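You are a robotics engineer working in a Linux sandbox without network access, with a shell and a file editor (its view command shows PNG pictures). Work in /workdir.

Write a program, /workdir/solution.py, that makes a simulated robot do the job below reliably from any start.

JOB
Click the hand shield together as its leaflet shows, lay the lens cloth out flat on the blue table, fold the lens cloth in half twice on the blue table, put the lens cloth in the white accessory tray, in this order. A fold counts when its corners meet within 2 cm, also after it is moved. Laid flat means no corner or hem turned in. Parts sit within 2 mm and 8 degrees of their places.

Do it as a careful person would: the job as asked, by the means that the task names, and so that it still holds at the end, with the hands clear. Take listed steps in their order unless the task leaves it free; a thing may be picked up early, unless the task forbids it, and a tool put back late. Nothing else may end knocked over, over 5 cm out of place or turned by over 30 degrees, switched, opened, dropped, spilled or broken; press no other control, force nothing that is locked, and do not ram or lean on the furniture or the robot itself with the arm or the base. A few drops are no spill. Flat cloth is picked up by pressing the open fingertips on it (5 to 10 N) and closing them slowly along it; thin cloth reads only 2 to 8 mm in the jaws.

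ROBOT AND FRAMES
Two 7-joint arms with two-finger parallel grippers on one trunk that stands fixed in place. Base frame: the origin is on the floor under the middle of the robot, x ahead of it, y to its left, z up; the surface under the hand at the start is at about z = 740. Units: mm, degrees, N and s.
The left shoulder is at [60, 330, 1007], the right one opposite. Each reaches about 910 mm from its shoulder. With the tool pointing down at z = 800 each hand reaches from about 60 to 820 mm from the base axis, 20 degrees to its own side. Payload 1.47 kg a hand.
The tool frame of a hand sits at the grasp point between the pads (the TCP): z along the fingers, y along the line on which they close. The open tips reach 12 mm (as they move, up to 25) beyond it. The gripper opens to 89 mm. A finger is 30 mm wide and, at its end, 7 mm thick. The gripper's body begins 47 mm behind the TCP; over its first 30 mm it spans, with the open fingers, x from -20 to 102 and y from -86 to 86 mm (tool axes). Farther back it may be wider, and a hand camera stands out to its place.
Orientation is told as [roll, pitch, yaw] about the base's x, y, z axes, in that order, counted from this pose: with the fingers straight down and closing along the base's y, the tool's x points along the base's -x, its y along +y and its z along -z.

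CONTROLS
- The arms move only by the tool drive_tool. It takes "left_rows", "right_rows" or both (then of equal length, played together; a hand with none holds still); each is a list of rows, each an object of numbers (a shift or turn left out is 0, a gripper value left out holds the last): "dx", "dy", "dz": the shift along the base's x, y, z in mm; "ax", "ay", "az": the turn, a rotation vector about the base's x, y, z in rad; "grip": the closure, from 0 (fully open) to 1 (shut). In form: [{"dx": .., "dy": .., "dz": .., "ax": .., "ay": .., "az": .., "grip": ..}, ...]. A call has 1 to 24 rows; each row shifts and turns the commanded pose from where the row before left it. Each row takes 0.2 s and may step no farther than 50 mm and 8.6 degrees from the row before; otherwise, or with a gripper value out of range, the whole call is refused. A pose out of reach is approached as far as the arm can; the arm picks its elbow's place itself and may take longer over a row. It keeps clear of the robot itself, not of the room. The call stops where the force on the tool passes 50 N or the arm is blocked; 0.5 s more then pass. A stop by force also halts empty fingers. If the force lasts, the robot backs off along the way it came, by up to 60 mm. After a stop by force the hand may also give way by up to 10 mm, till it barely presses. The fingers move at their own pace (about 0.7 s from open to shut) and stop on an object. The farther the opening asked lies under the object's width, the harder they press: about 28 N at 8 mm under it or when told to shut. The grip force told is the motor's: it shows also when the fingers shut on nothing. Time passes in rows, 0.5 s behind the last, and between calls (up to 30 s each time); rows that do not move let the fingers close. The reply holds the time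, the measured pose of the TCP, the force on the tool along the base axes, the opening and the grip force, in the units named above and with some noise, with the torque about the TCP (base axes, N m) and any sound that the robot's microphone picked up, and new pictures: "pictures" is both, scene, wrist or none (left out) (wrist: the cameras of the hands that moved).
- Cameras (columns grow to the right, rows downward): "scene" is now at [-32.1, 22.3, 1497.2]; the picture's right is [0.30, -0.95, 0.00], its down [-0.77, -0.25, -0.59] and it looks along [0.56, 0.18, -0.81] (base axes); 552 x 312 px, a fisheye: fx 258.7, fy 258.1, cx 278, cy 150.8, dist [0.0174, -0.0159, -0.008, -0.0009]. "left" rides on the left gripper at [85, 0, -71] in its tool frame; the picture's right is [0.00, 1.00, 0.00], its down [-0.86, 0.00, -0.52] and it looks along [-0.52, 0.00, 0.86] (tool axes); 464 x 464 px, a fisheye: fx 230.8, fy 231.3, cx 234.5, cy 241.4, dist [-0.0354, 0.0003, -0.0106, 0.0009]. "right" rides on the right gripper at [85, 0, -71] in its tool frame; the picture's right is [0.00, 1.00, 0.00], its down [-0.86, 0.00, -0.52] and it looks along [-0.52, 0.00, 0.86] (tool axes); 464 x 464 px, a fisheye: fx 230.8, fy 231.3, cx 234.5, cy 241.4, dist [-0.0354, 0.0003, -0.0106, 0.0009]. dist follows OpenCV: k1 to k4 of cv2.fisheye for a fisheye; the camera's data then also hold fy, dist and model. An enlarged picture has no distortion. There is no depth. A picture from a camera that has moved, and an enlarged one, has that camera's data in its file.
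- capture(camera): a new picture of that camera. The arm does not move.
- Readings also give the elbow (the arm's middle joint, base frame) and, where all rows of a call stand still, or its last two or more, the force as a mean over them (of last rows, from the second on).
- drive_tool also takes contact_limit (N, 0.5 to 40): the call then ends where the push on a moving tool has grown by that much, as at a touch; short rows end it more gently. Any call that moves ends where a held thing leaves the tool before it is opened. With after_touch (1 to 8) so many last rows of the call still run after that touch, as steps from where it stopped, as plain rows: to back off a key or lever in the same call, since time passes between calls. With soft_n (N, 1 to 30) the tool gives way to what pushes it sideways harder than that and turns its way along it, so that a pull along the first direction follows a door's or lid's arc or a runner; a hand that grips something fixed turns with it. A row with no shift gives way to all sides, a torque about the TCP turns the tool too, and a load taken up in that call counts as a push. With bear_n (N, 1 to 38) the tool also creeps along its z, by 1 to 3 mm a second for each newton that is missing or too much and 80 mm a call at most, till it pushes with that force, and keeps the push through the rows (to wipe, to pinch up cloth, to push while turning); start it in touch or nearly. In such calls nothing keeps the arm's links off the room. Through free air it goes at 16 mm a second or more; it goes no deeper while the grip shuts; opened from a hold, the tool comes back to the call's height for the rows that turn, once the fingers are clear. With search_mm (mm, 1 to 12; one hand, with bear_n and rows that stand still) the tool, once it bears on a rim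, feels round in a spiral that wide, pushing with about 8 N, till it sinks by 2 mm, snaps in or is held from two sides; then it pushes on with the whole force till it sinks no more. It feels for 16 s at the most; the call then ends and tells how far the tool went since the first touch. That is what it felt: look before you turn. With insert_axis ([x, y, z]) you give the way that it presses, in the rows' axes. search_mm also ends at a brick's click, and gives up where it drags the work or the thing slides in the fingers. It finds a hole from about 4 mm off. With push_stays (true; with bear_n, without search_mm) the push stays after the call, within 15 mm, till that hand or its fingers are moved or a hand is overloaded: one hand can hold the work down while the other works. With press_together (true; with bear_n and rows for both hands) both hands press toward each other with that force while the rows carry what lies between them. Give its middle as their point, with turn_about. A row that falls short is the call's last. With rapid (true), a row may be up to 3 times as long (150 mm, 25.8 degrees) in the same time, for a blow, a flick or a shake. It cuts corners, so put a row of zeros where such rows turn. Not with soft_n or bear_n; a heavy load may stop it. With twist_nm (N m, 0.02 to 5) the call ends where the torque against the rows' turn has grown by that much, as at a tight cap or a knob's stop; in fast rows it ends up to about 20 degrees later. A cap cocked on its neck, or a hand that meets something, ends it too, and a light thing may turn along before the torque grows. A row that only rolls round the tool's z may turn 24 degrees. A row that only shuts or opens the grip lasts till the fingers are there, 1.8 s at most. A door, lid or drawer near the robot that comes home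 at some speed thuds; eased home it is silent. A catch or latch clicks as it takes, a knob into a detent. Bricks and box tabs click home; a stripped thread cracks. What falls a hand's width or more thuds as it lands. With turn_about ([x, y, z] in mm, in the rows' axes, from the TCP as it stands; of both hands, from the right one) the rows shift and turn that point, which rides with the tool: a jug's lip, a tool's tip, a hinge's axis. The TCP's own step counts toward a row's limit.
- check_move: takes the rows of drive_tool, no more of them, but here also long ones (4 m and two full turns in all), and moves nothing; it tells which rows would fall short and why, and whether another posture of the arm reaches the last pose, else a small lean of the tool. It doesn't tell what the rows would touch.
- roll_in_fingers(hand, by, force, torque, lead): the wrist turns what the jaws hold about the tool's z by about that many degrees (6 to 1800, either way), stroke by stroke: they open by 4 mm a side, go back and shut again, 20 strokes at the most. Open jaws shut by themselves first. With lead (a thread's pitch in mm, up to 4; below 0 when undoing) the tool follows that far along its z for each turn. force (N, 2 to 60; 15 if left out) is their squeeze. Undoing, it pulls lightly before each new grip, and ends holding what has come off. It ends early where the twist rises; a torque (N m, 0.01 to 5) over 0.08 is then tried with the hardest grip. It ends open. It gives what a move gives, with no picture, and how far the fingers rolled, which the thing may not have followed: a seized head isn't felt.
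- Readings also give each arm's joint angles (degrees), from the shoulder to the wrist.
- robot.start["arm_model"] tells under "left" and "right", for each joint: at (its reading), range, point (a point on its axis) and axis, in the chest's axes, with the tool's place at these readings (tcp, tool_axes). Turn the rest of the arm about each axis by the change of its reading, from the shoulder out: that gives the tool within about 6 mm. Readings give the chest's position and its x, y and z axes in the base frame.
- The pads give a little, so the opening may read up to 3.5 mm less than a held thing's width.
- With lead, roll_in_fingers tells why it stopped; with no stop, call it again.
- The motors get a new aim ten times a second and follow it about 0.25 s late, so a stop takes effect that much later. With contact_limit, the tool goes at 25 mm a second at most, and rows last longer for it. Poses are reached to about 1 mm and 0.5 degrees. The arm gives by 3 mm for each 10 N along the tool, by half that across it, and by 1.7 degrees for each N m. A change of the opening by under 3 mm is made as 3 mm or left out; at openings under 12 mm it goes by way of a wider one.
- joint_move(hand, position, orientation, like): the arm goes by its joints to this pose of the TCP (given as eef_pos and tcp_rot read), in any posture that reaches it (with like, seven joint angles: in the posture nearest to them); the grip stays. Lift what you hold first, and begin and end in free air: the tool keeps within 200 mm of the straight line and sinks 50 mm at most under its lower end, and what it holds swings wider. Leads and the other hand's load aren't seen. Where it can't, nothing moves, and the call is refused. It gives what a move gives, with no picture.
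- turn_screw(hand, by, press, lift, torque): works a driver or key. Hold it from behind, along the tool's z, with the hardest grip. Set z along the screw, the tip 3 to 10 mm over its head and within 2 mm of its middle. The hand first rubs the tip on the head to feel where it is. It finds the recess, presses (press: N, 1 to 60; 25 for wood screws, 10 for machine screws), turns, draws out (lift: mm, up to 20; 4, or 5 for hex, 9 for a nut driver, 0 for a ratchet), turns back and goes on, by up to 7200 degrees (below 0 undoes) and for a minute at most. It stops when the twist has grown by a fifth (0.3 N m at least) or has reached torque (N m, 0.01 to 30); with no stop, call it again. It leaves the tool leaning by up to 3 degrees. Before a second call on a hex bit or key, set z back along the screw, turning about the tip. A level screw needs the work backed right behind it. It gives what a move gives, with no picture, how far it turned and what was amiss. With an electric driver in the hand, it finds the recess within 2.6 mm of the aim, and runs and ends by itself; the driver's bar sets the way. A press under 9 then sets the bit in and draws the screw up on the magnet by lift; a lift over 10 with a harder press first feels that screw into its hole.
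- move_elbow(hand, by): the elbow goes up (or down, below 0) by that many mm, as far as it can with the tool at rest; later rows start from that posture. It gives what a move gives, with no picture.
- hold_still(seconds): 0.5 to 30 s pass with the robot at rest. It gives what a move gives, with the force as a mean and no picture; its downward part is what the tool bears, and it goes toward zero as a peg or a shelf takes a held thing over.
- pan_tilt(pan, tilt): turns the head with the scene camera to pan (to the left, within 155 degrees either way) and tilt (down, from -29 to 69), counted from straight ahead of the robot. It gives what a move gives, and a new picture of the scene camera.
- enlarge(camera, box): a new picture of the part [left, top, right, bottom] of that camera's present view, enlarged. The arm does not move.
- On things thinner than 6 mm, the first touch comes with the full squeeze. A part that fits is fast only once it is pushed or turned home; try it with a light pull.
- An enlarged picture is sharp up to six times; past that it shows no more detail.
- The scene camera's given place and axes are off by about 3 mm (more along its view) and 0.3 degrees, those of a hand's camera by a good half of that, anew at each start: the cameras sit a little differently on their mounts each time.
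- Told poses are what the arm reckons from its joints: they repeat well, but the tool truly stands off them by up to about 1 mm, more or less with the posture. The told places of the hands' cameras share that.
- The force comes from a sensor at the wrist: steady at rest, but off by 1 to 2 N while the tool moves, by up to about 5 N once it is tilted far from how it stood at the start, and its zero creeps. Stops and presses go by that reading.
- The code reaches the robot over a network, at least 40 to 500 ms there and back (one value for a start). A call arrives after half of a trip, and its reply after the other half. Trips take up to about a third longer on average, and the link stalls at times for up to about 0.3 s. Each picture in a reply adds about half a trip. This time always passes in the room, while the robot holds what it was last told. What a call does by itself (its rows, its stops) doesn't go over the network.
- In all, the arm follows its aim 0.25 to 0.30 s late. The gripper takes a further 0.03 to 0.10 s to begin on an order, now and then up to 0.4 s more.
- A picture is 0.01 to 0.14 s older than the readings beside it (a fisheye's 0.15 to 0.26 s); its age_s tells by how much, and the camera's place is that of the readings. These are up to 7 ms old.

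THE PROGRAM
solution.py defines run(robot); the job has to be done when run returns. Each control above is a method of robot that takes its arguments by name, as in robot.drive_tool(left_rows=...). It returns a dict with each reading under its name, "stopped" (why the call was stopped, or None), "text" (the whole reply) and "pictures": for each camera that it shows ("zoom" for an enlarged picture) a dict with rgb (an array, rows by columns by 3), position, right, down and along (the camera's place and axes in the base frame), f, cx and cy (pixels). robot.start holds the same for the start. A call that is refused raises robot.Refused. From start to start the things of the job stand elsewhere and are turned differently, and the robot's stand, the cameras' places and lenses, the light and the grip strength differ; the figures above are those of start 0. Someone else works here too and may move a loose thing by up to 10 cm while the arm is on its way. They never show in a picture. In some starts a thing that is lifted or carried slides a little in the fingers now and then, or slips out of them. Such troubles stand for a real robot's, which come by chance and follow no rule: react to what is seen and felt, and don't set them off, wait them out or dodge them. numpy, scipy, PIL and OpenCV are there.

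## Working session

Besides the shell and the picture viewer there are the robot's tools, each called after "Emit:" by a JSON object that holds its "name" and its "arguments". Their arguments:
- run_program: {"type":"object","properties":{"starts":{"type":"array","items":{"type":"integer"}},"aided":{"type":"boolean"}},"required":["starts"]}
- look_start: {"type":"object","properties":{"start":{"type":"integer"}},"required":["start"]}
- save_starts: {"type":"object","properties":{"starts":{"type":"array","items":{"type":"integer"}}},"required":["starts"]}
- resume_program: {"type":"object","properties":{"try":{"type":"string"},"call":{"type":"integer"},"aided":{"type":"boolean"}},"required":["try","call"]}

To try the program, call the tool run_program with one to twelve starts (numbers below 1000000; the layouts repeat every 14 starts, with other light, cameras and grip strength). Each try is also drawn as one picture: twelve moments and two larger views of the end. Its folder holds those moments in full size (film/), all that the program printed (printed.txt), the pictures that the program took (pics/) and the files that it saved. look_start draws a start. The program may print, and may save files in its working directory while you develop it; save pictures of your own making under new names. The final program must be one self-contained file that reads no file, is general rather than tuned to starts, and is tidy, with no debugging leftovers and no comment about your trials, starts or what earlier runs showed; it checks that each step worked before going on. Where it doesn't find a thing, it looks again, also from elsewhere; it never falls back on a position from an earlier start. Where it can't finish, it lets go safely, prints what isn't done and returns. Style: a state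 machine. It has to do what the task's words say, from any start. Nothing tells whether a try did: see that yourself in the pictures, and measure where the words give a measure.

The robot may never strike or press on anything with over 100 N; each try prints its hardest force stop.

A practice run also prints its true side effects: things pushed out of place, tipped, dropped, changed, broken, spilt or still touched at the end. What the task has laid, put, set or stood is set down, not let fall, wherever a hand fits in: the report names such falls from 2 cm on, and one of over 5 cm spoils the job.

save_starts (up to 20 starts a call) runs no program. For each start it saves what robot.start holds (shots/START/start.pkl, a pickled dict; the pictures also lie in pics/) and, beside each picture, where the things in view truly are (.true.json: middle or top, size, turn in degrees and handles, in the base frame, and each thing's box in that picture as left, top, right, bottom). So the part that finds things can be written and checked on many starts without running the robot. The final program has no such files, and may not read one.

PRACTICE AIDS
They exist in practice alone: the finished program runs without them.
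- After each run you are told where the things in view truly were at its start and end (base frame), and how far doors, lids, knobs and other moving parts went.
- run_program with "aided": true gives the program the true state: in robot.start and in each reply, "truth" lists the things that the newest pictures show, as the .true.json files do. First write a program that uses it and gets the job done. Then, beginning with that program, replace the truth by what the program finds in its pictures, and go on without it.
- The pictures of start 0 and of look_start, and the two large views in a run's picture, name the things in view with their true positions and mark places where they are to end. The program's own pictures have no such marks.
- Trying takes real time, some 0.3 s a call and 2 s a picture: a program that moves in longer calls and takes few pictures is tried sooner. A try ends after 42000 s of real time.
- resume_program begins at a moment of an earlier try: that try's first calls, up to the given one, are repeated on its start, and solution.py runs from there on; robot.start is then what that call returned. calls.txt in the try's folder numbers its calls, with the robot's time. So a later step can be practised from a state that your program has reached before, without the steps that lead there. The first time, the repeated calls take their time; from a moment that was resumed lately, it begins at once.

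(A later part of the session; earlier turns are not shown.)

```bash
cd /workdir/dev; cat cloth0.py; cat dbg.py
```

```text
# ---------------------------------------------------------------- seeing the cloth

SIDE = 293.0


def yellow(rgb):
    r, g, b = shades(rgb)
    return (g - b > 0.16 * g + 4) & (g > 0.7 * r) & (r > 0.95 * g) & ((g - b > 0.36 * g) | (r > 245))


def across(way):
    """A quarter turn to the right."""
    return np.array([way[1], -way[0]])


class Shape:
    """The cloth's outline in a plan."""

    def __init__(self, plan, zone=True):
        self.plan = plan
        r, g, b = shades(plan.rgb)
        sure = biggest(ndimage.binary_opening(yellow(plan.rgb) & plan.seen & zone, iterations=2))
        pale = (r - b > 4) & (g > 0.7 * r) & plan.seen & zone
        self.mask = ndimage.binary_fill_holes(ndimage.binary_dilation(sure, iterations=int(6 / plan.step), mask=pale | sure))
        self.area = self.mask.sum() * plan.step ** 2
        if self.area < 200:
            raise Trouble("the cloth is not in view")
        contours = cv2.findContours(self.mask.astype(np.uint8), cv2.RETR_EXTERNAL, cv2.CHAIN_APPROX_NONE)[0]
        self.outline = plan.place(max(contours, key=len)[:, 0])
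        self.middle = self.centre_of(self.mask)

    def centre_of(self, mask):
        return np.array([self.plan.x[mask].mean(), self.plan.y[mask].mean()])

    def within(self, point, radius):
        return self.mask & (np.hypot(self.plan.x - point[0], self.plan.y - point[1]) < radius)

    def extreme(self, way, near=(0, 0), radius=np.inf):
        """The point of the outline that lies farthest along a way."""
        distance = np.linalg.norm(self.outline - near, axis=1)
        points = self.outline[distance <= max(radius, distance.min() + 10)]
        return points[np.argmax(points @ way)]

    def inward(self, tip):
        return unit(self.centre_of(self.within(tip, 45)) - tip)

    def angle(self, tip, radius=30):
        """How wide the outline's corner at this point is, in degrees."""
        return 360 * self.within(tip, radius).sum() * self.plan.step ** 2 / (math.pi * radius ** 2)

    def gap(self, point):
        """How far a point lies outside the cloth."""
        return max(0.0, -cv2.pointPolygonTest(self.outline.astype(np.float32), tuple(map(float, point)), True))

    def hem(self, point, outward):
        """Where the outline crosses the line through a point."""
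        offsets = self.outline - point
        near = (np.abs(offsets @ across(outward)) < 16) & (np.abs(offsets @ outward) < 28)
        if not near.any():
            raise Trouble("the hem is not where it was")
        return point + outward * np.median(offsets[near] @ outward)

    def rectangle(self):
        """The corners of the rectangle on which the sides lie: near right, near left, far left, far right."""
        slant = wrap(cv2.minAreaRect(self.outline.astype(np.float32))[2], 90)
        for _ in range(3):
            axes = np.array([heading(slant), heading(slant + 90)])
            local = (self.outline - self.middle) @ axes.T
            ends, turns, weights = np.zeros((2, 2)), [], []
            for k, j in np.ndindex(2, 2):
                along, out = local[:, 1 - k], local[:, k]
                side = (np.abs(along) < 0.7 * np.abs(along).max()) & ((2 * j - 1) * out > 0.5 * ((2 * j - 1) * out).max())
                if side.sum() < 10:
                    raise Trouble("the cloth has no four sides")
                ends[k, j] = np.median(out[side])
                turns.append(np.polyfit(along[side], out[side], 1)[0] * (2 * k - 1))
                weights.append(float(side.sum()) ** 2)
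            slant += math.degrees(np.average(turns, weights=weights))
        return np.array([self.middle + [ends[0, i], ends[1, j]] @ axes for i, j in ((0, 0), (0, 1), (1, 1), (1, 0))])

    def misfit(self, corners):
        """How far the cloth stays short of a rectangle's corners and sides, and how far it sticks out of it."""
        sides = [self.gap(a + s * (b - a)) for a, b in zip(corners, np.roll(corners, 1, 0)) for s in np.linspace(0.15, 0.85, 12)]
        out = -min(cv2.pointPolygonTest(corners.astype(np.float32), tuple(map(float, p)), True) for p in self.outline[::3])
        return max(self.gap(corner) for corner in corners), max(sides), out

    def foothold(self, target, opening, yaw, lean, allowed):
        """The place nearest to the target at which the low edges of both fingertips stand on the cloth."""
        plan = self.plan
        reach = int((opening / 2 + 16) / plan.step)
        grid = np.moveaxis(np.mgrid[-reach:reach + 1, -reach:reach + 1], 0, 2) * plan.step
        ahead, aside = grid @ heading(yaw - 180) * np.sign(lean), grid @ heading(yaw + 90)
        good = self.mask & allowed
        for finger in (aside - opening / 2, -aside - opening / 2):
            sole = ((ahead >= -2) & (ahead <= 6) & (finger >= -2) & (finger <= 7)).astype(np.float32)
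            good &= cv2.filter2D(self.mask.astype(np.float32), -1, sole / sole.sum(), borderType=cv2.BORDER_CONSTANT) >= 0.92
        if not good.any():
            raise Trouble("the fingertips find no room on the cloth")
        cell = np.unravel_index(np.argmin(np.where(good, np.hypot(plan.x - target[0], plan.y - target[1]), np.inf)), good.shape)
        return np.array([plan.x[cell], plan.y[cell]])


# ---------------------------------------------------------------- handling cloth

TIP = 25.0
WRIST_REACH = 622.0


def stance(tip, yaw, lean=0.0, toward=0.0):
    """How a hand stands: the middle of its fingertips, its yaw, and its lean as a vector."""
    return np.r_[tip, yaw, lean * heading(toward)]


def shifted(place, dx=0.0, dy=0.0, dz=0.0):
    return place + [dx, dy, dz, 0, 0, 0]


def axes_at(place):
    return tool(place[3], length(place[4:]), bearing(place[4:]))


def azimuth(arm, point):
    return bearing(np.asarray(point[:2]) - arm.model.shoulder[:2])


def wrist_distance(arm, tip, along):
    flange = tip - 272 * along - arm.model.shoulder
    return length(flange - 76 * unit(flange - along * (flange @ along)))


def pose_at(arm, place):
    """The tool's position and axes for a stance, leant outward as far as the reach asks for."""
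    best = None
    for extra in range(70):
        axes = axes_at(place + np.r_[0, 0, 0, 0, extra * heading(azimuth(arm, place))])
        distance = wrist_distance(arm, place[:3], axes[:, 2])
        if best is None or distance < best[0] - 0.3:
            best = distance, axes
        if distance <= WRIST_REACH:
            break
    return place[:3] - TIP * best[1][:, 2], best[1]


def tip_of(arm):
    return arm.aim + TIP * arm.aim_axes[:, 2]


def stance_from(tip, axes, yaw):
    """The stance with these axes, its yaw told within half a turn of this one."""
    lean, toward = math.degrees(math.acos(min(1, -axes[2, 2]))), bearing(axes[:, 2])
    upright = turn(at(heading(toward - 90), 0), -lean) @ axes[:, 0]
    return stance(tip, yaw + wrap(bearing(upright) + 180 - yaw), lean, toward)


def stance_of(arm, yaw=230.0):
    return stance_from(tip_of(arm), arm.aim_axes, yaw)


def footing(arm, contact, yaw, lean):
    """The stance in which the low edge of the fingertips stands on the contact. A positive lean raises the camera."""
    def leant(by):
        return stance(at(contact, TABLE) + 14 * np.sign(by) * tool(yaw, by, yaw - 180)[:, 0], yaw, by, yaw - 180)

    while 0 < lean < 48 and wrist_distance(arm, leant(lean)[:3], axes_at(leant(lean))[:, 2]) > WRIST_REACH - 1:
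        lean += 1
    return leant(lean)


def follow(paths, speed=220.0, opening=None, **options):
    """Take each hand through its stances, the hands in step."""
    plan = {arm: [] for arm in paths}
    last = {arm: stance_of(arm, path[0][3]) for arm, path in paths.items()}
    for goals in zip(*paths.values()):
        legs = {arm: goal - last[arm] for arm, goal in zip(paths, goals)}
        count = max(math.ceil(max(length(leg[:3]) / (0.2 * speed), length(leg[3:]) / 7.8, 1)) for leg in legs.values())
        for share in np.arange(1, count + 1) / count:
            poses = {arm: pose_at(arm, last[arm] + share * leg) for arm, leg in legs.items()}
            parts = max(math.ceil(max(length(position - arm.aim) / 49.5, length(rotvec(axes @ arm.aim_axes.T)) / 0.148, 1))
                        for arm, (position, axes) in poses.items())
            for arm, pose in poses.items():
                plan[arm] += arm.rows(*pose, opening, count=parts)
        last = dict(zip(paths, goals))
    return next(iter(paths)).rig.drive(plan, **options)


def poised(place, opening, height=4.0):
    """The stance that holds the opened fingertips so high over their place; they shorten as they open."""
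    short = TIP - np.interp(opening, [0, 28, 51, 63, 75, 88], [24.7, 25.2, 22.9, 20.6, 17.6, 12.6])
    return shifted(place, *(short * axes_at(place)[:, 2] + height * UP))


def press(arms, force, rows=3 * [{}]):
    """Bear down on the table while the rows play."""
    arms[0].rig.drive({arm: rows for arm in arms}, bear_n=force, insert_axis=[0, 0, -1])


def has_cloth(arm):
    return arm.opening > 0.25 and arm.reading("grasp_force") > 1


def gather(arms):
    """Press the open fingertips on the cloth, close them along it and lift a little: the hands that have got nothing."""
    press(arms, 8)
    arms[0].rig.drive({arm: [{"grip": 1.0}, {}] for arm in arms})
    arms[0].rig.drive({arm: arm.rows(arm.aim + 12 * UP, count=2) for arm in arms})
    for arm in arms:
        arm.sync()
    return [arm for arm in arms if not has_cloth(arm)]


def pinch(places, opening):
    follow({arm: [poised(place, opening, 28), poised(place, opening)] for arm, place in places.items()}, opening=opening)
    return gather(list(places))


def let_go(arms, opening=26.0):
    """Open a little, draw the fingers off along themselves and rise."""
    arms[0].rig.drive({arm: arm.rows(opening=opening) + [{}] + arm.rows(arm.aim - 30 * arm.aim_axes[:, 2], speed=80)
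                       + arm.rows(arm.aim + 40 * UP) for arm in arms})


def see(arm, point, half):
    """The cloth round a point, as this hand's camera shows it."""
    arm.drive([{}])
    pic = arm.look(square(point, half, TABLE) if half < 80 else None)
    return Shape(Plan(pic, point, half + 10, TABLE + 2, 0.5 if half < 80 else 1.0))


def look_over(arm, point, height):
    """Hold the hand's camera high over a point."""
    for lean in (6, 12, 20, 28, 36):
        axes = tool(180, lean, 0)
        position = at(point, TABLE + height) - axes @ CAMERA_IN_TOOL + [0.7 * height * math.tan(math.radians(8 - lean)), 0, 0]
        if wrist_distance(arm, position + TIP * axes[:, 2], axes[:, 2]) <= WRIST_REACH:
            break
    arm.travel(position, axes)
    return arm.look()


# ---- development only
import os, pickle
def log(*a):
    with open('log.txt', 'a') as f: print(*a, file=f)
def keep(name, obj):
    pickle.dump(obj, open(name + '.pkl', 'wb'))
def truth(o, name):
    for t in o.get('truth') or []:
        if t['name'] == name: return t
_note = Rig.note
def _n(self, r):
    _note(self, r)
    s = 't%.1f' % r.get('t', -1)
    for a in self.arms:
        k = np.r_[a.position * 8, a.opening, a.axes.ravel() * 50, a.force]
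        if np.abs(getattr(a, '_k', 1e9) - k).max() > 1.5:
            a._k = k
            s += f" {a.name[0]} {a.reading('eef_pos')} {a.reading('tcp_rot')} F{a.reading('wrist_force')} T{a.reading('torque')} w{a.opening}/{a.reading('grasp_force')} J{[int(j) for j in a.reading('joint angles')]}".replace(', ', ',')
    known = ('t:', 'left_', 'right_', 'chest', 'head', 'pictures', 'left joints', 'right joints', 'stops so')
    extra = [l for l in r.get('text', '').split('\n') if not l.startswith(known)]
    log(s, str(r.get('stopped') or '')[:70], ' | '.join(l[:200] for l in extra if l != r.get('stopped')))
    return r
Rig.note = _n
SEEN = {'n': 0, 'truth': None}
def _cap(self, camera):
    r = self.robot.capture(camera=camera); SEEN['truth'] = r.get('truth'); return r['pictures'][camera]
def _enl(self, camera, box):
    r = self.robot.enlarge(camera=camera, box=box); SEEN['truth'] = r.get('truth'); return r['pictures']['zoom']
Rig.capture, Rig.enlarge = _cap, _enl
_look = Arm.look
def _l(self, points=None):
    import inspect
    pic = _look(self, points); SEEN['n'] += 1
    names = [f.function for f in inspect.stack()[1:3]]; tag = '%03d_%s' % (SEEN['n'], names[1] if names[0] in ('look_down', 'see', 'look_over') else names[0])
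    keep('p_' + tag, (pic, self.position, self.axes, self.opening, SEEN['truth']))
    log('  pic', tag, *[f"{t['name'].split()[1]}{t['centre']}y{t['yaw']}t{t['tilt']}".replace('.0', '').replace(', ', ',') for t in SEEN['truth'] or [] if any(k in t['name'] for k in ('glass', 'shield'))] if LOG_PARTS else [cloth_line(SEEN['truth'])])
    return pic
Arm.look = _l
LOG_PARTS = True
_fit = Model.fit
def _f(self, pic, pose, free=(0, 1, 5), reaches=(8, 4, 2, 1.5), front=np.inf):
    import inspect
    p, s = _fit(self, pic, pose, free, reaches, front)
    if inspect.stack()[1].function != 'locate':
        d = pose.inverse() @ p; log('    fit', self.name, np.round(p.origin, 1), 'yaw %.1f' % p.yaw, 'moved', np.round(d.origin, 2), np.round(np.degrees(rotvec(d.axes)), 1), 'share %.2f' % s)
    return p, s
Model.fit = _f
_loc = Model.locate
def _lc(self, pic, *guess):
    p, s = _loc(self, pic, *guess); log('    locate', self.name, np.round(p(self.size * UP / 2), 1), 'yaw %.1f tilt %.1f share %.2f' % (p.yaw, p.tilt, s)); return p, s
Model.locate = _lc
def cloth_line(T):
    t = next((t for t in T or [] if t['name'] == 'lens cloth'), None)
    if not t: return ''
    k = np.array(t['own_corners']); k = (k - np.r_[SEEN.get('o', (0, 0)), 740]).round().astype(int)
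    D = lambda i, j: length(k[i] - k[j])
    return 'cloth %s top %d open %.2f pairs %d %d | %d %d all %d' % (str(k.tolist()).replace(', ', ','), t['top_z'] - 740, t['lies_open'], D(0, 1), D(2, 3), D(1, 2), D(3, 0), max(D(i, j) for i in range(4) for j in range(i)))
def ct(rig, tag):
    log('  ct', tag, cloth_line(rig.last.get('truth')))
def peek(rig, tag, xy, h=150):
    pic = SEEN.get('scene') or rig.capture('scene'); SEEN['scene'] = pic
    rig.enlarge('scene', box_round(pic, np.r_[square(xy, 180, TABLE), square(xy, 160, TABLE + h)])); log('  peek', tag, cloth_line(SEEN['truth']))
```

```bash
cd /workdir/dev; cat tray.py fold.py e21.py
```

```text
# ---------------------------------------------------------------- the tray and the free part of the table

def unblue(rgb):
    r, _, b = shades(rgb)
    return np.minimum(r - b, 0)


def blue(rgb):
    r, g, b = shades(rgb)
    return (b > 1.25 * r + 4) & (b > g)


def white(rgb):
    high, low = shades(rgb).max(0), shades(rgb).min(0)
    return (high - low < 0.17 * high) & (high > 90)


TRAY = Model("white tray", unblue, [slab(220, 220, 0, 30)])


class Zone:
    """The free part of the table, counted from its front edge and from the left edge of the board."""

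    def __init__(self, origin):
        self.origin = np.array(origin, float)

    def __call__(self, u, v, height=None):
        return self.origin + [u, v] if height is None else at(self.origin + [u, v], TABLE + height)


class Tray:
    """The tray stands close to the cloth, so it is slid aside by its rim while the cloth is spread."""

    def __init__(self, rig, zone):
        self.arm, self.zone = rig.left, zone
        self.home = self.pose = None
        self.aside = level(zone(130, 512), TABLE, 0)

    def find(self):
        guess = self.zone(190, 440) if self.pose is None else self.pose.origin[:2]
        for offset in ((0, -40), (-40, 40), (20, -130)):
            pic = look_over(self.arm, guess + offset, 330)
            plan = Plan(pic, self.zone(230, 450), (228, 260), TABLE + 22, 2.0)
            mask = biggest(ndimage.binary_opening(white(plan.rgb) & plan.seen & ((plan.x < self.zone(375, 0)[0]) | (plan.y > self.zone(0, 330)[1])), iterations=1))
            if hull(mask).sum() * plan.step ** 2 > 30000:
                corners = oblong(plan, mask)
                pose, share = TRAY.fit(pic, level(corners.mean(0), TABLE, wrap(bearing(corners[1] - corners[0]), 90)), reaches=(14, 7, 4, 3))
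                if share > 0.6:
                    self.pose, self.home = pose, self.home or pose
                    return pic
        raise Trouble("the tray is not in sight")

    def stands_at(self, goal, within):
        return length(self.pose.origin - goal.origin) < within and abs(wrap(self.pose.yaw - goal.yaw, 90)) < 0.6 * within

    def slide_to(self, goal):
        arm = self.arm
        grasp, release = (Pose(pose([0, -107.5, 38]), tool(pose.yaw + 180)) for pose in (self.pose, goal))
        arm.travel(grasp.origin + 90 * UP, grasp.axes, 40)
        arm.drive(arm.rows(grasp.origin, speed=150) + arm.rows(opening=0))
        if arm.opening > 1.5:
            arm.move(release.origin, release.axes, speed=120)
            self.pose = goal
        arm.drive(arm.rows(opening=30) + arm.rows(arm.aim + 85 * UP))


class Cloth:
    """Spreading the lens cloth, folding it and drawing it into the tray."""

    def __init__(self, rig, zone):
        self.rig, self.zone, self.left, self.right = rig, zone, rig.left, rig.right
        self.shape = None

    @property
    def span(self):
        return length(tip_of(self.left) - tip_of(self.right))

    def check_hold(self, arms):
        if not all(map(has_cloth, arms)):
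            raise Trouble("the cloth has slipped from the fingers")

    def both(self, pairs, speed=220.0):
        """Take the right and the left hand through pairs of stances."""
        follow({self.right: [pair[0] for pair in pairs], self.left: [pair[1] for pair in pairs]}, speed)

    def clear_right(self):
        now = stance_of(self.right)
        if now[1] > self.zone(0, -200)[1] or now[2] < TABLE + 200:
            follow({self.right: [shifted(now, dy=-25, dz=max(0, TABLE + 115 - now[2])), stance(self.zone(10, -150, 150), now[3], 15, 90),
                                 stance(self.zone(10, -230, 250), 225)]})

    def survey(self):
        self.clear_right()
        plan = Plan(look_over(self.left, self.zone(170, 195), 350), self.zone(170, 195), 235, TABLE + 2)
        self.shape = Shape(plan, plan.y > self.zone(0, -25)[1])
        return self.shape

    def crease(self, grip, u, v, height, way=90.0, pitch=90.0, roll=0.0):
        """The stances of the two hands that hold a crease from this point of the zone along a bearing."""
        span, pitches = grip
        return [stance_from(at(self.zone(u, v) + far * heading(way), TABLE + height + 14 * math.sin(math.radians(abs(lean)))),
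                            turn(at(heading(way), 0), roll) @ tool(way + 180, lean, way), way + 180)
                for far, lean in ((0, min(pitch, pitches[0])), (span, pitches[1]))]

    def hang(self, way, v):
        """Lift the crease and lower the two halves beyond the front edge. Tells the hands' distance and their leans."""
        held = stance_of(self.right), stance_of(self.left)
        grip = length(held[1][:2] - held[0][:2]), [place[4:] @ heading(way) for place in held]
        self.both([[shifted(place, dz=135) for place in held], self.crease(grip, 60, v, 160), self.crease(grip, -48, v, 155)], 140)
        self.check_hold(self.rig.arms)
        peek(self.rig, 'hang', self.zone(0, 150))
        self.both([self.crease(grip, -48, v, 85), self.crease(grip, 15, v, 68)], 110)
        return grip

    def fold_once(self):
        """Lift the cloth by both ends of its middle line, draw the halves over the front edge and swing them round."""
        right, left = self.right, self.left
        corners = self.shape.rectangle()
        a, b = (corners[0] + corners[3]) / 2 - [3, 0], (corners[1] + corners[2]) / 2 - [3, 0]
        line = unit(b - a)
        way = bearing(line)
        places = {right: footing(right, a + 14 * line, way + 180, 30), left: footing(left, b - 8 * line, way + 180, -12)}
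        follow({arm: [shifted(place, dz=110)] for arm, place in places.items()})
        if pinch(places, 50):
            raise Trouble("the fingers have not caught the cloth")
        grip = self.hang(way, 95)
        self.both([self.crease(grip, *step) for step in (
            (55, 95, 45, 84), (70, 95, 28, 70), (72, 95, 20, 55, 40), (66, 90, 16, 42, 36, 10))], 130)
        peek(self.rig, 'swing', self.zone(100, 200), 60)
        self.both([self.crease(grip, *step) for step in (
            (55, 80, 14, 30, 30, 18), (40, 60, 12, 17, 20, 22), (30, 32, 10, 7, 12, 22))], 130)
        ct(self.rig, 'laid1')
        let_go(self.rig.arms)

    def bare_lower_hem(self, crease, hem):
        """Draw the upper layer back with the right hand until the left hand's camera sees the lower hem stay behind."""
        right, line, drawn = self.right, unit(hem - crease), 0.0
        hem = see(self.left, hem, 30).hem(hem, line)
        press([right], 3)
        for step in (20, 8):
            press([right], 3, right.rows(right.aim - at(step * line, 0), speed=25))
            last, hem = hem, see(self.left, hem, 30).hem(hem, line)
            drawn += 0.65 * step - (last - hem) @ line
            log('drag', step, 'hem moved', (hem - last) @ line, 'bare', drawn)
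            if drawn > 7:
                break
        return hem

    def fold_again(self):
        """The same with the strip. The fingers catch only the layer that they stand on, so the lower hem is laid bare."""
        right, left = self.right, self.left
        corners = self.shape.rectangle()
        a, b = (corners[0] + corners[3]) / 2, (corners[1] + corners[2]) / 2
        line = unit(b - a)
        way = bearing(line)
        places = {right: footing(right, a + max(28, self.zone(0, 60)[1] - a[1]) * line, way + 180, 47), left: footing(left, b, way + 180, 3)}
        follow({right: [shifted(places[right], dz=110), poised(places[right], 50)],
                left: [shifted(places[left], dz=130), shifted(places[left], dz=45)]}, opening=50)
        hem = self.bare_lower_hem(a, b)
        follow({left: [poised(footing(left, hem - 6 * line, way + 180, 3), 50)]})
        see(left, hem, 30)
        if gather(self.rig.arms):
            raise Trouble("the fingers have not caught the cloth")
        log('GRIP', left.opening, right.opening); see(left, hem, 50); right.look()
        grip = self.hang(way, 55)
        self.both([self.crease(grip, 130, 55, 26), self.crease(grip, 178, 55, 11)], 110)
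        peek(self.rig, 'laid2', self.zone(100, 120), 60)
        let_go(self.rig.arms)

    def draw_into(self, tray):
        """Draw the folded cloth by its closed corner, which ties all layers, round to the tray and in along its diagonal."""
        left = self.left
        corners = self.shape.rectangle()
        way = bearing(corners[3] - corners[1])
        contact = corners[3] - 27 * heading(way)
        place = footing(left, contact, way + 180, -6)
        left.travel(*pose_at(left, shifted(place, dz=90)))
        if pinch({left: place}, 46):
            raise Trouble("the fingers have not caught the cloth")
        log('GRIP', left.opening); left.look()
        entry = tray.yaw + 135
        start, end = place[:2], tray.origin[:2] + 58 * heading(entry)
        knots = np.array([start, start + 95 * heading(way + 50), self.zone(305, 150), self.zone(305, 290), end - 250 * heading(entry), end])
        points = interpolate.BSpline([0, 0, 0, 0, 0.35, 0.6, 1, 1, 1, 1], knots, 3)(np.linspace(0, 1, 33))
        path = []
        for before, point in zip(points, points[1:]):
            way += math.degrees(length(point - before) / 121 * math.sin(math.radians(bearing(point - before) - way)))
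            path.append(stance(at(point, TABLE + np.interp(length(point - end), [0, 110, 190, 260, 330], [18, 36, 50, 50, 24])), way + 180, 6, way + 180))
        for part in (path[:11], path[11:21], path[21:]):
            follow({left: part}, 160)
            peek(self.rig, 'drag', part[-1][:2], 60)
        press([left], 3, [{}, {}, {"grip": grip_for(50)}, {}])
        left.move(left.aim + 80 * UP)


LOG_PARTS = False
def resumed(robot, k):
    base = pickle.load(open(f'/workdir/shots/{k}/start.pkl', 'rb')) if 'arm_model' not in robot.start else {}
    robot.start = {**base, **robot.start}
    if 'left_eef_pos' not in robot.start or base: robot.start.update(robot.drive_tool(left_rows=[{}]))
    return Rig(robot)
def run(robot):
    rig = resumed(robot, 2); L, R = rig.arms
    zone = Zone((320, 322.5)); SEEN['o'] = zone.origin
    L.drive(L.rows(opening=88.8) + STILL); calibrate(L); R.lens = rig.capture('right'); log('eye', L.eye - CAMERA_IN_TOOL)
    cloth, tray = Cloth(rig, zone), Tray(rig, zone)
    def report():
        s = cloth.survey(); c = s.rectangle(); log('rect', np.round(c - zone.origin).tolist(), np.round(s.misfit(c), 1))
    report(); cloth.fold_once(); report(); cloth.fold_again(); report()
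    see(L, cloth.shape.rectangle()[1], 40)
```

```bash
cd /workdir/dev; cat cl3.py; cat e9.py
```

```text
def azimuth(arm, p): return bearing(np.asarray(p[:2]) - arm.model.shoulder[:2])

def stance(tip, yaw, lean=0.0, toward=0.0):
    return np.r_[tip, yaw, lean * heading(toward)]

def wrist_distance(arm, tip, along):
    d = np.asarray(tip) - 272 * along - arm.model.shoulder
    return length(d - 76 * unit(d - along * (d @ along)))

def pose_at(arm, s):
    out, best = heading(azimuth(arm, s)), None
    for extra in range(70):
        lean = s[4:] + extra * out
        axes = tool(s[3], length(lean), bearing(lean))
        d = wrist_distance(arm, s[:3], axes[:, 2])
        if best is None or d < best[0] - 0.3: best = d, axes
        if d <= 622: break
    return s[:3] - TIP * best[1][:, 2], best[1]

def stance_of(arm, near=180.0):
    z = arm.aim_axes[:, 2]
    lean, toward = math.degrees(math.acos(min(1, -z[2]))), bearing(z)
    x = turn(at(heading(toward - 90), 0), -lean) @ arm.aim_axes[:, 0]
    return stance(arm.aim + TIP * z, near + wrap(bearing(x) + 180 - near), lean, toward)

def tip_of(arm): return arm.aim + TIP * arm.aim_axes[:, 2]

def path_rows(paths, speed=220.0, opening=None):
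    plan = {a: [] for a in paths}
    last = {a: stance_of(a, p[0][3]) for a, p in paths.items()}
    for k in range(len(next(iter(paths.values())))):
        steps = {a: p[k] - last[a] for a, p in paths.items()}
        n = max(max(math.ceil(length(d[:3]) / (0.2 * speed)), math.ceil(length(d[3:]) / 7.8), 1) for d in steps.values())
        for s in np.arange(1, n + 1) / n:
            poses = {a: pose_at(a, last[a] + s * d) for a, d in steps.items()}
            c = max(max(math.ceil(length(P - a.aim) / 49.5), math.ceil(length(rotvec(R @ a.aim_axes.T)) / 0.148), 1) for a, (P, R) in poses.items())
            for a, (P, R) in poses.items(): plan[a] += a.rows(P, R, opening, count=c)
        last = {a: p[k] for a, p in paths.items()}
    return plan

def follow(rig, paths, speed=220.0, opening=None, **options):
    return rig.drive(path_rows(paths, speed, opening), **options)

def shifted(s, dx=0.0, dy=0.0, dz=0.0):
    return s + [dx, dy, dz, 0, 0, 0]

def backed(s, by):
    return shifted(s, *(-by * tool(0, length(s[4:]), bearing(s[4:]))[:, 2]))

def go(arm, s, opening=None):
    P, R = pose_at(arm, s)
    if arm.passable(P, R): arm.move(P, R, opening)
    else:
        arm.travel(P + 20 * UP, R); arm.move(P, R, opening)

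def look_down(rig, arm, xy, h=350, half=215, tag='', yaw=180):
    az = azimuth(arm, xy)
    if arm.name == 'right': yaw = 180 + az
    for lean in (6, 12, 20, 28, 36):
        R = tool(yaw, lean, yaw - 180)
        P = at(xy, TABLE + h) - R @ CAMERA_IN_TOOL + at(heading(yaw - 180) * h * math.tan(math.radians(8 - lean)) * 0.7, 0)
        if wrist_distance(arm, P + TIP * R[:, 2], R[:, 2]) <= 622: break
    if length(P - arm.aim) > 1: arm.travel(P, R)
    return see(rig, arm, xy, half, tag)

def see(rig, arm, xy, half, tag=''):
    arm.drive([{}])
    pic = rig.close_up(arm, square(xy, half, TABLE)) if half < 80 else rig.capture(arm.name); t = ct(rig.seen, tag)
    OPT['n'] = OPT.get('n', 0) + 1
    keep('over_%02d_%s' % (OPT['n'], tag), (pic, t, xy, half))
    return Shape(Plan(pic, xy, half + 10, TABLE + 2, 1.0 if half > 100 else 0.5))

def peek(rig, tag, xy=None, h=150):
    pic = rig.capture('scene') if 'scene' not in rig.lenses else rig.lenses['scene']
    rig.lenses['scene'] = pic
    rig.enlarge('scene', box_round(pic, np.r_[square(xy, 180, TABLE), square(xy, 160, TABLE + h)])); ct(rig.seen, tag)

def footing(arm, contact, yaw, lean):
    """The stance in which the low edge of the fingertips stands on the contact."""
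    while lean < 48 and wrist_distance(arm, at(contact, TABLE + 8) + at(13 * heading(yaw - 180), 0), tool(yaw, lean, yaw - 180)[:, 2]) > 621: lean += 1
    return stance(at(contact, TABLE) + 14 * np.sign(lean) * tool(yaw, lean, yaw - 180)[:, 0], yaw, lean, yaw - 180)

def pinch(rig, stances, opening, force=7, lift=12):
    follow(rig, {a: [backed(s, 6) + [0, 0, 24, 0, 0, 0], backed(s, 6)] for a, s in stances.items()}, opening=opening)
    rig.drive({a: [{}, {}] for a in stances}, bear_n=force)
    rig.drive({a: [{'grip': 1.0}, {}] for a in stances}, bear_n=force)
    rig.drive({a: [{'grip': 1.0, 'dz': 3.0}] + [{'dz': lift / 2}] * 2 for a in stances})
    for a, s in stances.items():
        a.sync(); log('GRIP', a.name, np.round(s), opening, '->', a.opening, a.reading('grasp_force'))

def unpinch(rig, stances, opening):
    follow(rig, {a: [shifted(s, dz=3)] for a, s in stances.items()}, speed=80)
    rig.drive({a: [{}, {'grip': grip_for(opening)}, {}] for a in stances}, bear_n=3)
    rig.drive({a: a.rows(a.aim + 35 * UP) for a in stances})

def let_go(rig, arms, opening=26, back=70):
    rig.drive({a: a.rows(opening=opening) + [{}] + a.rows(a.aim - 30 * a.aim_axes[:, 2], speed=80) + a.rows(a.aim + (back - 30) * UP) for a in arms})

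def move_tray(rig, centre, yaw, to, to_yaw):
    L = rig.left
    g = lambda c, a: np.asarray(c[:2]) - 107.5 * heading(a)
    L.travel(at(g(centre, yaw), 880), tool(yaw + 90))
    L.drive(L.rows(at(g(centre, yaw), 778), opening=34) + L.rows(opening=0))
    L.drive(L.rows(at(g(to, to_yaw), 778), tool(to_yaw + 90), speed=120) + L.rows(opening=34) + L.rows(at(g(to, to_yaw), 860)))

def span(rig):
    return length(tip_of(rig.left) - tip_of(rig.right))

class Cloth:
    def __init__(self, rig, x0, y0):
        self.rig, self.o = rig, np.array([x0, y0])
        self.L, self.R = rig.left, rig.right
        self.az = azimuth(self.R, self.o + [60, 60])

    def p(self, x, y, z=None):
        return self.o + [x, y] if z is None else at(self.o + [x, y], TABLE + z)

    def survey(self, tag):
        return look_down(self.rig, self.L, self.p(170, 195), tag=tag)

    def holding(self):
        if min(self.L.opening, self.R.opening) < 0.5: raise Trouble('slipped')

    def follow(self, paths, speed=220.0, opening=None):
        r = follow(self.rig, paths, speed, opening)
        if r['stopped']: raise Trouble(r['stopped'])

    def park_right(self):
        s = stance_of(self.R, 220)
        if s[1] < self.o[1] - 200 and s[2] > TABLE + 200: return
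        self.follow({self.R: [shifted(s, dy=-25, dz=max(0, TABLE + 115 - s[2])), stance(self.p(10, -150, 150), s[3], 15, 90), stance(self.p(10, -230, 250), 225)]})

    def take(self, stances, opening):
        self.follow({a: [shifted(s, dz=110)] for a, s in stances.items()})
        for attempt in range(3):
            pinch(self.rig, stances, opening + 6 * attempt)
            stances = {a: s for a, s in stances.items() if a.opening < 1.2}
            if not stances: return
        raise Trouble('pinch')

    def clear_of_board(self, plan, yaw, opening):
        return (plan.y > self.o[1] + 12 + (opening / 2 + 8) * abs(heading(yaw + 90)[1])) & (plan.x > self.o[0] + 4 + (opening / 2 + 8) * abs(heading(yaw + 90)[0]))

    def take_corners(self, goals, tag, opening=40):
        """goals: arm -> (tip, inward, yaw, lean)"""
        rig = self.rig
        for attempt in range(3):
            self.follow({a: [shifted(footing(a, tip + 25 * inward, yaw, lean), dz=95)] for a, (tip, inward, yaw, lean) in goals.items()}, opening=opening)
            stances = {}
            for a, (tip, inward, yaw, lean) in goals.items():
                shape = see(rig, a, tip + 15 * inward, 60, tag + a.name[0])
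                tip = shape.extreme(-inward, tip, 40); inward = shape.inward(tip)
                g = shape.foothold(tip, opening, yaw, np.sign(lean), allowed=self.clear_of_board(shape.plan, yaw, opening))
                if g is None: raise Trouble('no foothold')
                log('corner', a.name, np.round(tip), 'angle', round(shape.angle(tip, 35)), 'inset', np.round(g - tip))
                stances[a] = footing(a, g, yaw, lean); goals[a] = tip, inward, yaw, lean
            pinch(rig, stances, opening)
            goals = {a: g for a, g in goals.items() if a.opening < 1.2}
            if not goals: return
            opening += 5
        raise Trouble('pinch')

    def kite(self, shape, way):
        rig, L, R = self.rig, self.L, self.R
        tip = shape.extreme(heading(way))
        for regrip in range(2):
            g = shape.foothold(tip, 42, 180, allowed=self.clear_of_board(shape.plan, 180, 42))
            if g is None: raise Trouble('no foothold')
            self.take({L: footing(L, g, 180, 8)}, 42)
            side = 135 if OPT['along'] == 0 else 95
            self.follow({L: [stance(q, 180) for q in (at(g, TABLE + 200), self.p(0, 90, 400), self.p(-70, 70, 380), self.p(-60, 70, 140), self.p(0, 70, 60), self.p(235, side, 60))]})
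            self.follow({R: [stance(self.p(-10, -100, 150), 180 + self.az, 35, self.az), stance(self.p(0, 15, 115), 180 + self.az, 35, self.az)]})
            for step in range(6):
                if L.opening < .5: raise Trouble('slipped')
                shape = see(rig, R, self.p(80, 95), 120, 'tail')
                tip = shape.outline[np.argmax(np.linalg.norm(shape.outline - tip_of(L)[:2], axis=1))]
                if shape.outline[:, 0].min() > self.o[0] + 14: break
                self.follow({L: [shifted(stance_of(L), 25, 38 if OPT['along'] == 0 else 14, 42)]}, speed=120)
            log('tail', tip, round(length(tip - tip_of(L)[:2])))
            if length(at(tip, TABLE) - tip_of(L)) > 215: break
            let_go(rig, [L], 45); self.park_right(); shape = self.survey('short'); tip = shape.extreme(heading(-170))
        else: raise Trouble('short kite')
        self.take_corners({R: (tip, shape.inward(tip), 180 + self.az if OPT['along'] == 0 else 270, 25)}, 'A')

    def pair(self, x, y, z, d, lean=35, left_lean=0):
        return stance(self.p(x, y, z), 180 + self.az, lean, self.az), stance(self.p(x, y + d, z), self.left_yaw, left_lean, -90)

    def both(self, pairs, speed=220.0):
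        self.follow({self.R: [p[0] for p in pairs], self.L: [p[1] for p in pairs]}, speed)

    def spread(self, taut):
        rig, L, R = self.rig, self.L, self.R
        d = np.clip(span(rig) - 5, 175, 260)
        self.left_yaw = 180
        self.both([(shifted(stance_of(R, 240), dz=50), shifted(stance_of(L), dz=50)), self.pair(20, 55, 290, d, 42), self.pair(-48, 55, 280, d, 45)])
        self.holding()
        if taut and d < 250:
            r = L.move(L.aim + [0, 255 - d, 0], speed=60, contact_limit=2.0)
            log('stretched', round(d), round(span(rig)), bool(r['stopped'])); d = span(rig) - (8 if r['stopped'] else 0)
        self.both([self.pair(-48, 50, 100, d, 42), self.pair(0, 45, 58, d, 30), self.pair(290, 40, 50, d, 25)], 170)
        self.holding()

    def second_corner(self, shape):
        L, R = self.L, self.R
        tip = shape.extreme(heading(-165)); inward = shape.inward(tip)
        log('D', tip, round(length(tip - tip_of(R)[:2])))
        if length(tip - tip_of(R)[:2]) < 195: raise Trouble('corner too near')
        self.take_corners({L: (tip, inward, 180 + np.clip(wrap(bearing(inward)), -60, 45), OPT['dlean'])}, 'D')

    def near_hem(self, shape):
        b, c = shape.extreme(heading(-135)), shape.extreme(heading(135))
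        log('hem', b, c, round(length(c - b)), 'bow', round(shape.bow(b, c)), 'angles', round(shape.angle(b, 30)), round(shape.angle(c, 30)), 'area', round(shape.area / CLOTH ** 2, 2))
        if shape.area < 0.55 * CLOTH ** 2 or shape.bow(b, c) > 30 or abs(wrap(bearing(c - b) - 90)) > 30: return None
        return b, c, 272 < length(c - b) < 315 and max(shape.angle(b, 30), shape.angle(c, 30)) < 115

    def drag(self, xy, by, opening=0, force=3):
        L = self.L
        self.follow({L: [stance(at(xy, TABLE + 45), 180), stance(at(xy, TABLE + 6 - (12 if opening else 0)), 180)]} if L.opening < opening + 5 and L.opening > opening - 5 else
                    {L: [stance(at(xy, TABLE + 70), 180), stance(at(xy, TABLE + 45), 180), stance(at(xy, TABLE + 6 - (12 if opening else 0)), 180)]}, opening=opening)
        L.drive([{}, {}] + L.rows(L.aim + at(by, 0), speed=90), bear_n=force)
        L.move(L.aim + 40 * UP)

    def lay_back(self, shape, b, c):
        rig, L, R = self.rig, self.L, self.R
        self.left_yaw = 135
        self.take_corners({R: (b, shape.inward(b), 180 + self.az, 20), L: (c, shape.inward(c), 135, OPT['dlean'])}, 'lay')
        d = span(rig) + 2
        self.both([(shifted(stance_of(R, 240), dz=30), shifted(stance_of(L), dz=30)), self.pair(150, 62, 220, d, 25), self.pair(235, 62, 300, d, 25), self.pair(265, 62, 285, d, 25)])
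        self.holding()
        self.both([self.pair(245, 62, 255, d, 25), self.pair(60, 62, 60, d, 30), self.pair(0, 62, 28, d, 33), self.pair(-48, 62, 14, d, 38)], 150)
        peek(rig, 'laid0', self.p(100, 180), 60)
        rig.drive({h: h.rows(opening=45) + [{}] + h.rows(h.aim + [-8, 0, 90]) for h in (L, R)})
        self.park_right()

    def slide_on(self, shape):
        c = shape.corners(); left, right = c[2], c[3]
        goal_r, goal_l = self.p(312, max(32, min(right[1] - self.o[1], 45))), None
        goal_l = goal_r + [0, min(length(left - right), 292)]
        dl, dr = goal_l - left, goal_r - right
        log('slide', dl, dr)
        if OPT['slide'] == 0:
            self.drag((left + right) / 2 - [25, 0], (dl + dr) / 2 - [8, 0], 88)
            shape = self.survey('slid'); c = shape.corners()
            for k, goal, inset in ((3, goal_r, [-22, 20]), (2, goal_l, [-22, -20])):
                if length(goal - c[k]) > 8: self.drag(c[k] + inset, goal - c[k])
        else:
            self.drag(left + [-22, -20], 0.4 * dl)
            self.drag(right + [-22, 20], 0.75 * dr)
            shape = self.survey('slid'); c = shape.corners()
            self.drag(c[2] + [-22, -20], goal_l - c[2])
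            self.drag(c[3] + [-22, 20], goal_r - c[3])

    def measure(self, shape, tag):
        c = shape.corners()
        sides = [length(c[i] - c[i - 1]) for i in range(4)]; bows = [shape.bow(c[i], c[i - 1]) for i in range(4)]; angles = [shape.angle(p, 30) for p in c]
        log(tag, 'area', round(shape.area / CLOTH ** 2, 3), 'corners', np.round(c).astype(int).tolist(), 'sides', np.round(sides), 'bows', np.round(bows), 'angles', np.round(angles))
        return c, sides, bows, angles

    def flat(self, shape):
        c, sides, bows, angles = self.measure(shape, 'flat?')
        return shape.area > 0.92 * CLOTH ** 2 and min(sides) > 272 and max(bows) < 16 and max(angles) < 112

    def fold_one(self, c):
        rig, L, R = self.rig, self.L, self.R
        a, b = (c[0] + c[3]) / 2, (c[1] + c[2]) / 2
        w = unit(b - a); yaw = bearing(w) + 180
        self.take({R: footing(R, a + 6 * w, yaw, 15), L: footing(L, b - 6 * w, yaw, -12)}, OPT['open1'])
        sr, sl = stance_of(R, 270), stance_of(L, 270)
        half = length(sl[:2] - sr[:2]) / 2 + 1
        start = 188 if self.o[1] > 250 else 205
        middle, goal = (sl[:2] + sr[:2]) / 2, self.p(34 + half, start)
        def both(centre, way, z, lean, right):
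            return stance(at(centre - half * heading(way), TABLE + z), way + 180, right, 90), stance(at(centre + half * heading(way), TABLE + z), way + 180, lean, 90)
        way = bearing(w)
        self.both([(shifted(sr, dz=150), shifted(sl, dz=150))] + [both(middle + s * (goal - middle), way * (1 - s), 165, 10 * s, 25 + 17 * s) for s in (.2, .4, .6, .8, 1)], 150)
        self.holding()
        self.both([both(goal, 0, 140, 10, 42), both(goal - [0, 25], 0, 118, 12, 40), both(goal - [0, 138], 0, 13, 22, 26)], 100)
        let_go(rig, (L, R))

    def fold_two(self, c):
        rig, L, R = self.rig, self.L, self.R
        a, b = (c[0] + c[3]) / 2, (c[1] + c[2]) / 2
        w = unit(b - a); yaw = bearing(w) + 180
        self.follow({L: [shifted(footing(L, b - 5 * w, yaw, -OPT['lean2']), dz=100)]})
        shape = see(rig, L, b, 45, 'E')
        o = shape.outline - b; o = o[(np.abs(o @ [w[1], -w[0]]) < 30) & (o @ w > -25)]
        log('E hem', np.round(np.percentile(o @ w, [5, 50, 95]), 1)); b = b + w * np.median(o @ w)
        edge = footing(L, b - OPT['inset'] * w, yaw, -OPT['lean2'])
        for attempt in range(3):
            pinch(rig, {L: edge}, OPT['open2'])
            keep('lift%d' % OPT['n'], (rig.enlarge('left', [150, 190, 320, 360]), b, w)); ct(rig.seen, 'E lifted'); OPT['n'] += 1
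            if L.opening > 2.6: break
            if L.opening > 1.2: unpinch(rig, {L: shifted(edge, *(-10 * w))}, OPT['open2'] + 6)
        else: raise Trouble('one layer only')
        self.take({R: footing(R, a + 6 * w, yaw, 33)}, OPT['open2'])
        sr, sl = stance_of(R, 270), stance_of(L, 270)
        side = np.array([w[1], -w[0]])
        def both(along, z):
            return [np.r_[at(s[:2] + along * side, TABLE + z), s[3:]] for s in (sr, sl)]
        self.both([both(0, 165), both(50, 160)], 130)
        self.holding(); peek(rig, 'hang2', a + 70 * w)
        self.both([both(50, 140), both(25, 118), both(-90, 16)], 100)
        rig.drive({h: h.rows(opening=26) + [{}] + h.rows(h.aim - at(40 * side, 0), speed=80) + h.rows(h.aim + 70 * UP) for h in (L, R)})

    def carry(self, c, goal, slant):
        rig, L = self.rig, self.L
        if OPT['carry'] < 2:
            w = unit(c[2] - c[0]); contact, lean, opening, hang, half = c[0] + 34 * w, (-12, -28)[OPT['carry']], 40, 188, 102 - 20
            way = heading(slant + 135)
        else:
            m = (c[0] + c[1]) / 2; w = unit((c[2] + c[3]) / 2 - m); contact, lean, opening, hang, half = m + 6 * w, 15, 40, 150, 72 - 20
            way = heading(slant + 90)
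        self.take({L: footing(L, contact, bearing(w) + 180, lean)}, opening)
        floor = TABLE + 4; yaw = bearing(way) + 180; s = stance_of(L, 200); start = goal + (hang + 12 - half) * way * (1 if OPT['carry'] < 2 else 0.72)
        self.follow({L: [stance(at(contact + 60 * w, TABLE + hang + 50), s[3], -25, s[3] - 180), stance(at(start, TABLE + hang + 55), yaw, -25, yaw - 180)]}, speed=130)
        peek(rig, 'carried', goal, 220)
        self.follow({L: [stance(at(start, floor + hang), yaw, -25, yaw - 180), stance(at(goal - half * way, floor + 16), yaw, min(lean, -8) if lean < 0 else lean, yaw - 180)]}, speed=100)
        unpinch(rig, {L: shifted(footing(L, goal - (half + 14 * np.sign(lean)) * way, yaw, lean), dz=5)}, opening + 6)
        L.move(L.aim + 60 * UP)
def flatten(C):
    rig, L, R = C.rig, C.L, C.R
    C.park_right(); shape = C.survey('heap'); kites = 0; dragged = False
    for attempt in range(9):
        if rig.last['t'] > OPT['until']: return None
        try:
            hem = C.near_hem(shape)
            if hem and hem[2]:
                C.lay_back(shape, *hem[:2]); C.slide_on(C.survey('hung'))
                shape = C.survey('flat'); dragged = False
                if C.flat(shape): return shape
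                continue
            if hem and not dragged and 190 < length(hem[1] - hem[0]) < 285:
                way = unit(hem[1] - hem[0]); dragged = True
                C.drag(hem[1] + 30 * shape.inward(hem[1]), way * min(C.o[1] + 385 - hem[1][1], 2 * (292 - length(hem[1] - hem[0])) + 25))
                shape = C.survey('dragged'); continue
            dragged = False; kites += 1
            C.kite(shape, (180, -90)[kites % 2]); C.spread(False)
            let_go(rig, [L], 45); C.second_corner(C.survey('spread1')); C.spread(True)
        except Trouble as e:
            log('TROUBLE', e)
        let_go(rig, [L, R], 45); C.park_right(); shape = C.survey('spread2')

def run(robot):
    rig = Rig(robot); k = which(robot); L, R = rig.left, rig.right
    OPT.update(along=k % 2, slide=k // 2 % 2, dlean=(12, -12)[k // 4 % 2], carry=k % 3, open1=44, open2=44, inset=(5, 8)[k // 3 % 2], lean2=18, until=330)
    log(OPT)
    rig.capture('scene'); T = rig.seen
    B = truth(T, 'short kitting board')['centre']; x0, y0 = B[0] - 200, B[1] + 192.5
    t = truth(T, 'white accessory tray') or truth(robot.start, 'white accessory tray'); home = np.array((t.get('top') or t['centre'])[:2]); slant = wrap(t['yaw'], 90)
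    C = Cloth(rig, x0, y0); C.park_right()
    move_tray(rig, home, slant, [home[0], y0 + 512], 0)
    shape = flatten(C)
    if not shape: return
    C.fold_one(shape.corners()); C.park_right()
    C.fold_two(C.measure(C.survey('fold1'), 'fold1?')[0]); C.park_right()
    c = C.measure(C.survey('fold2'), 'fold2?')[0]
    t = truth(rig.seen, 'white accessory tray')
    move_tray(rig, np.array((t.get('top') or t['centre'])[:2]), wrap(t['yaw'], 90), home, slant)
    C.carry(c, home, slant)
    look_down(rig, L, home, 260, 130, 'tray')
```

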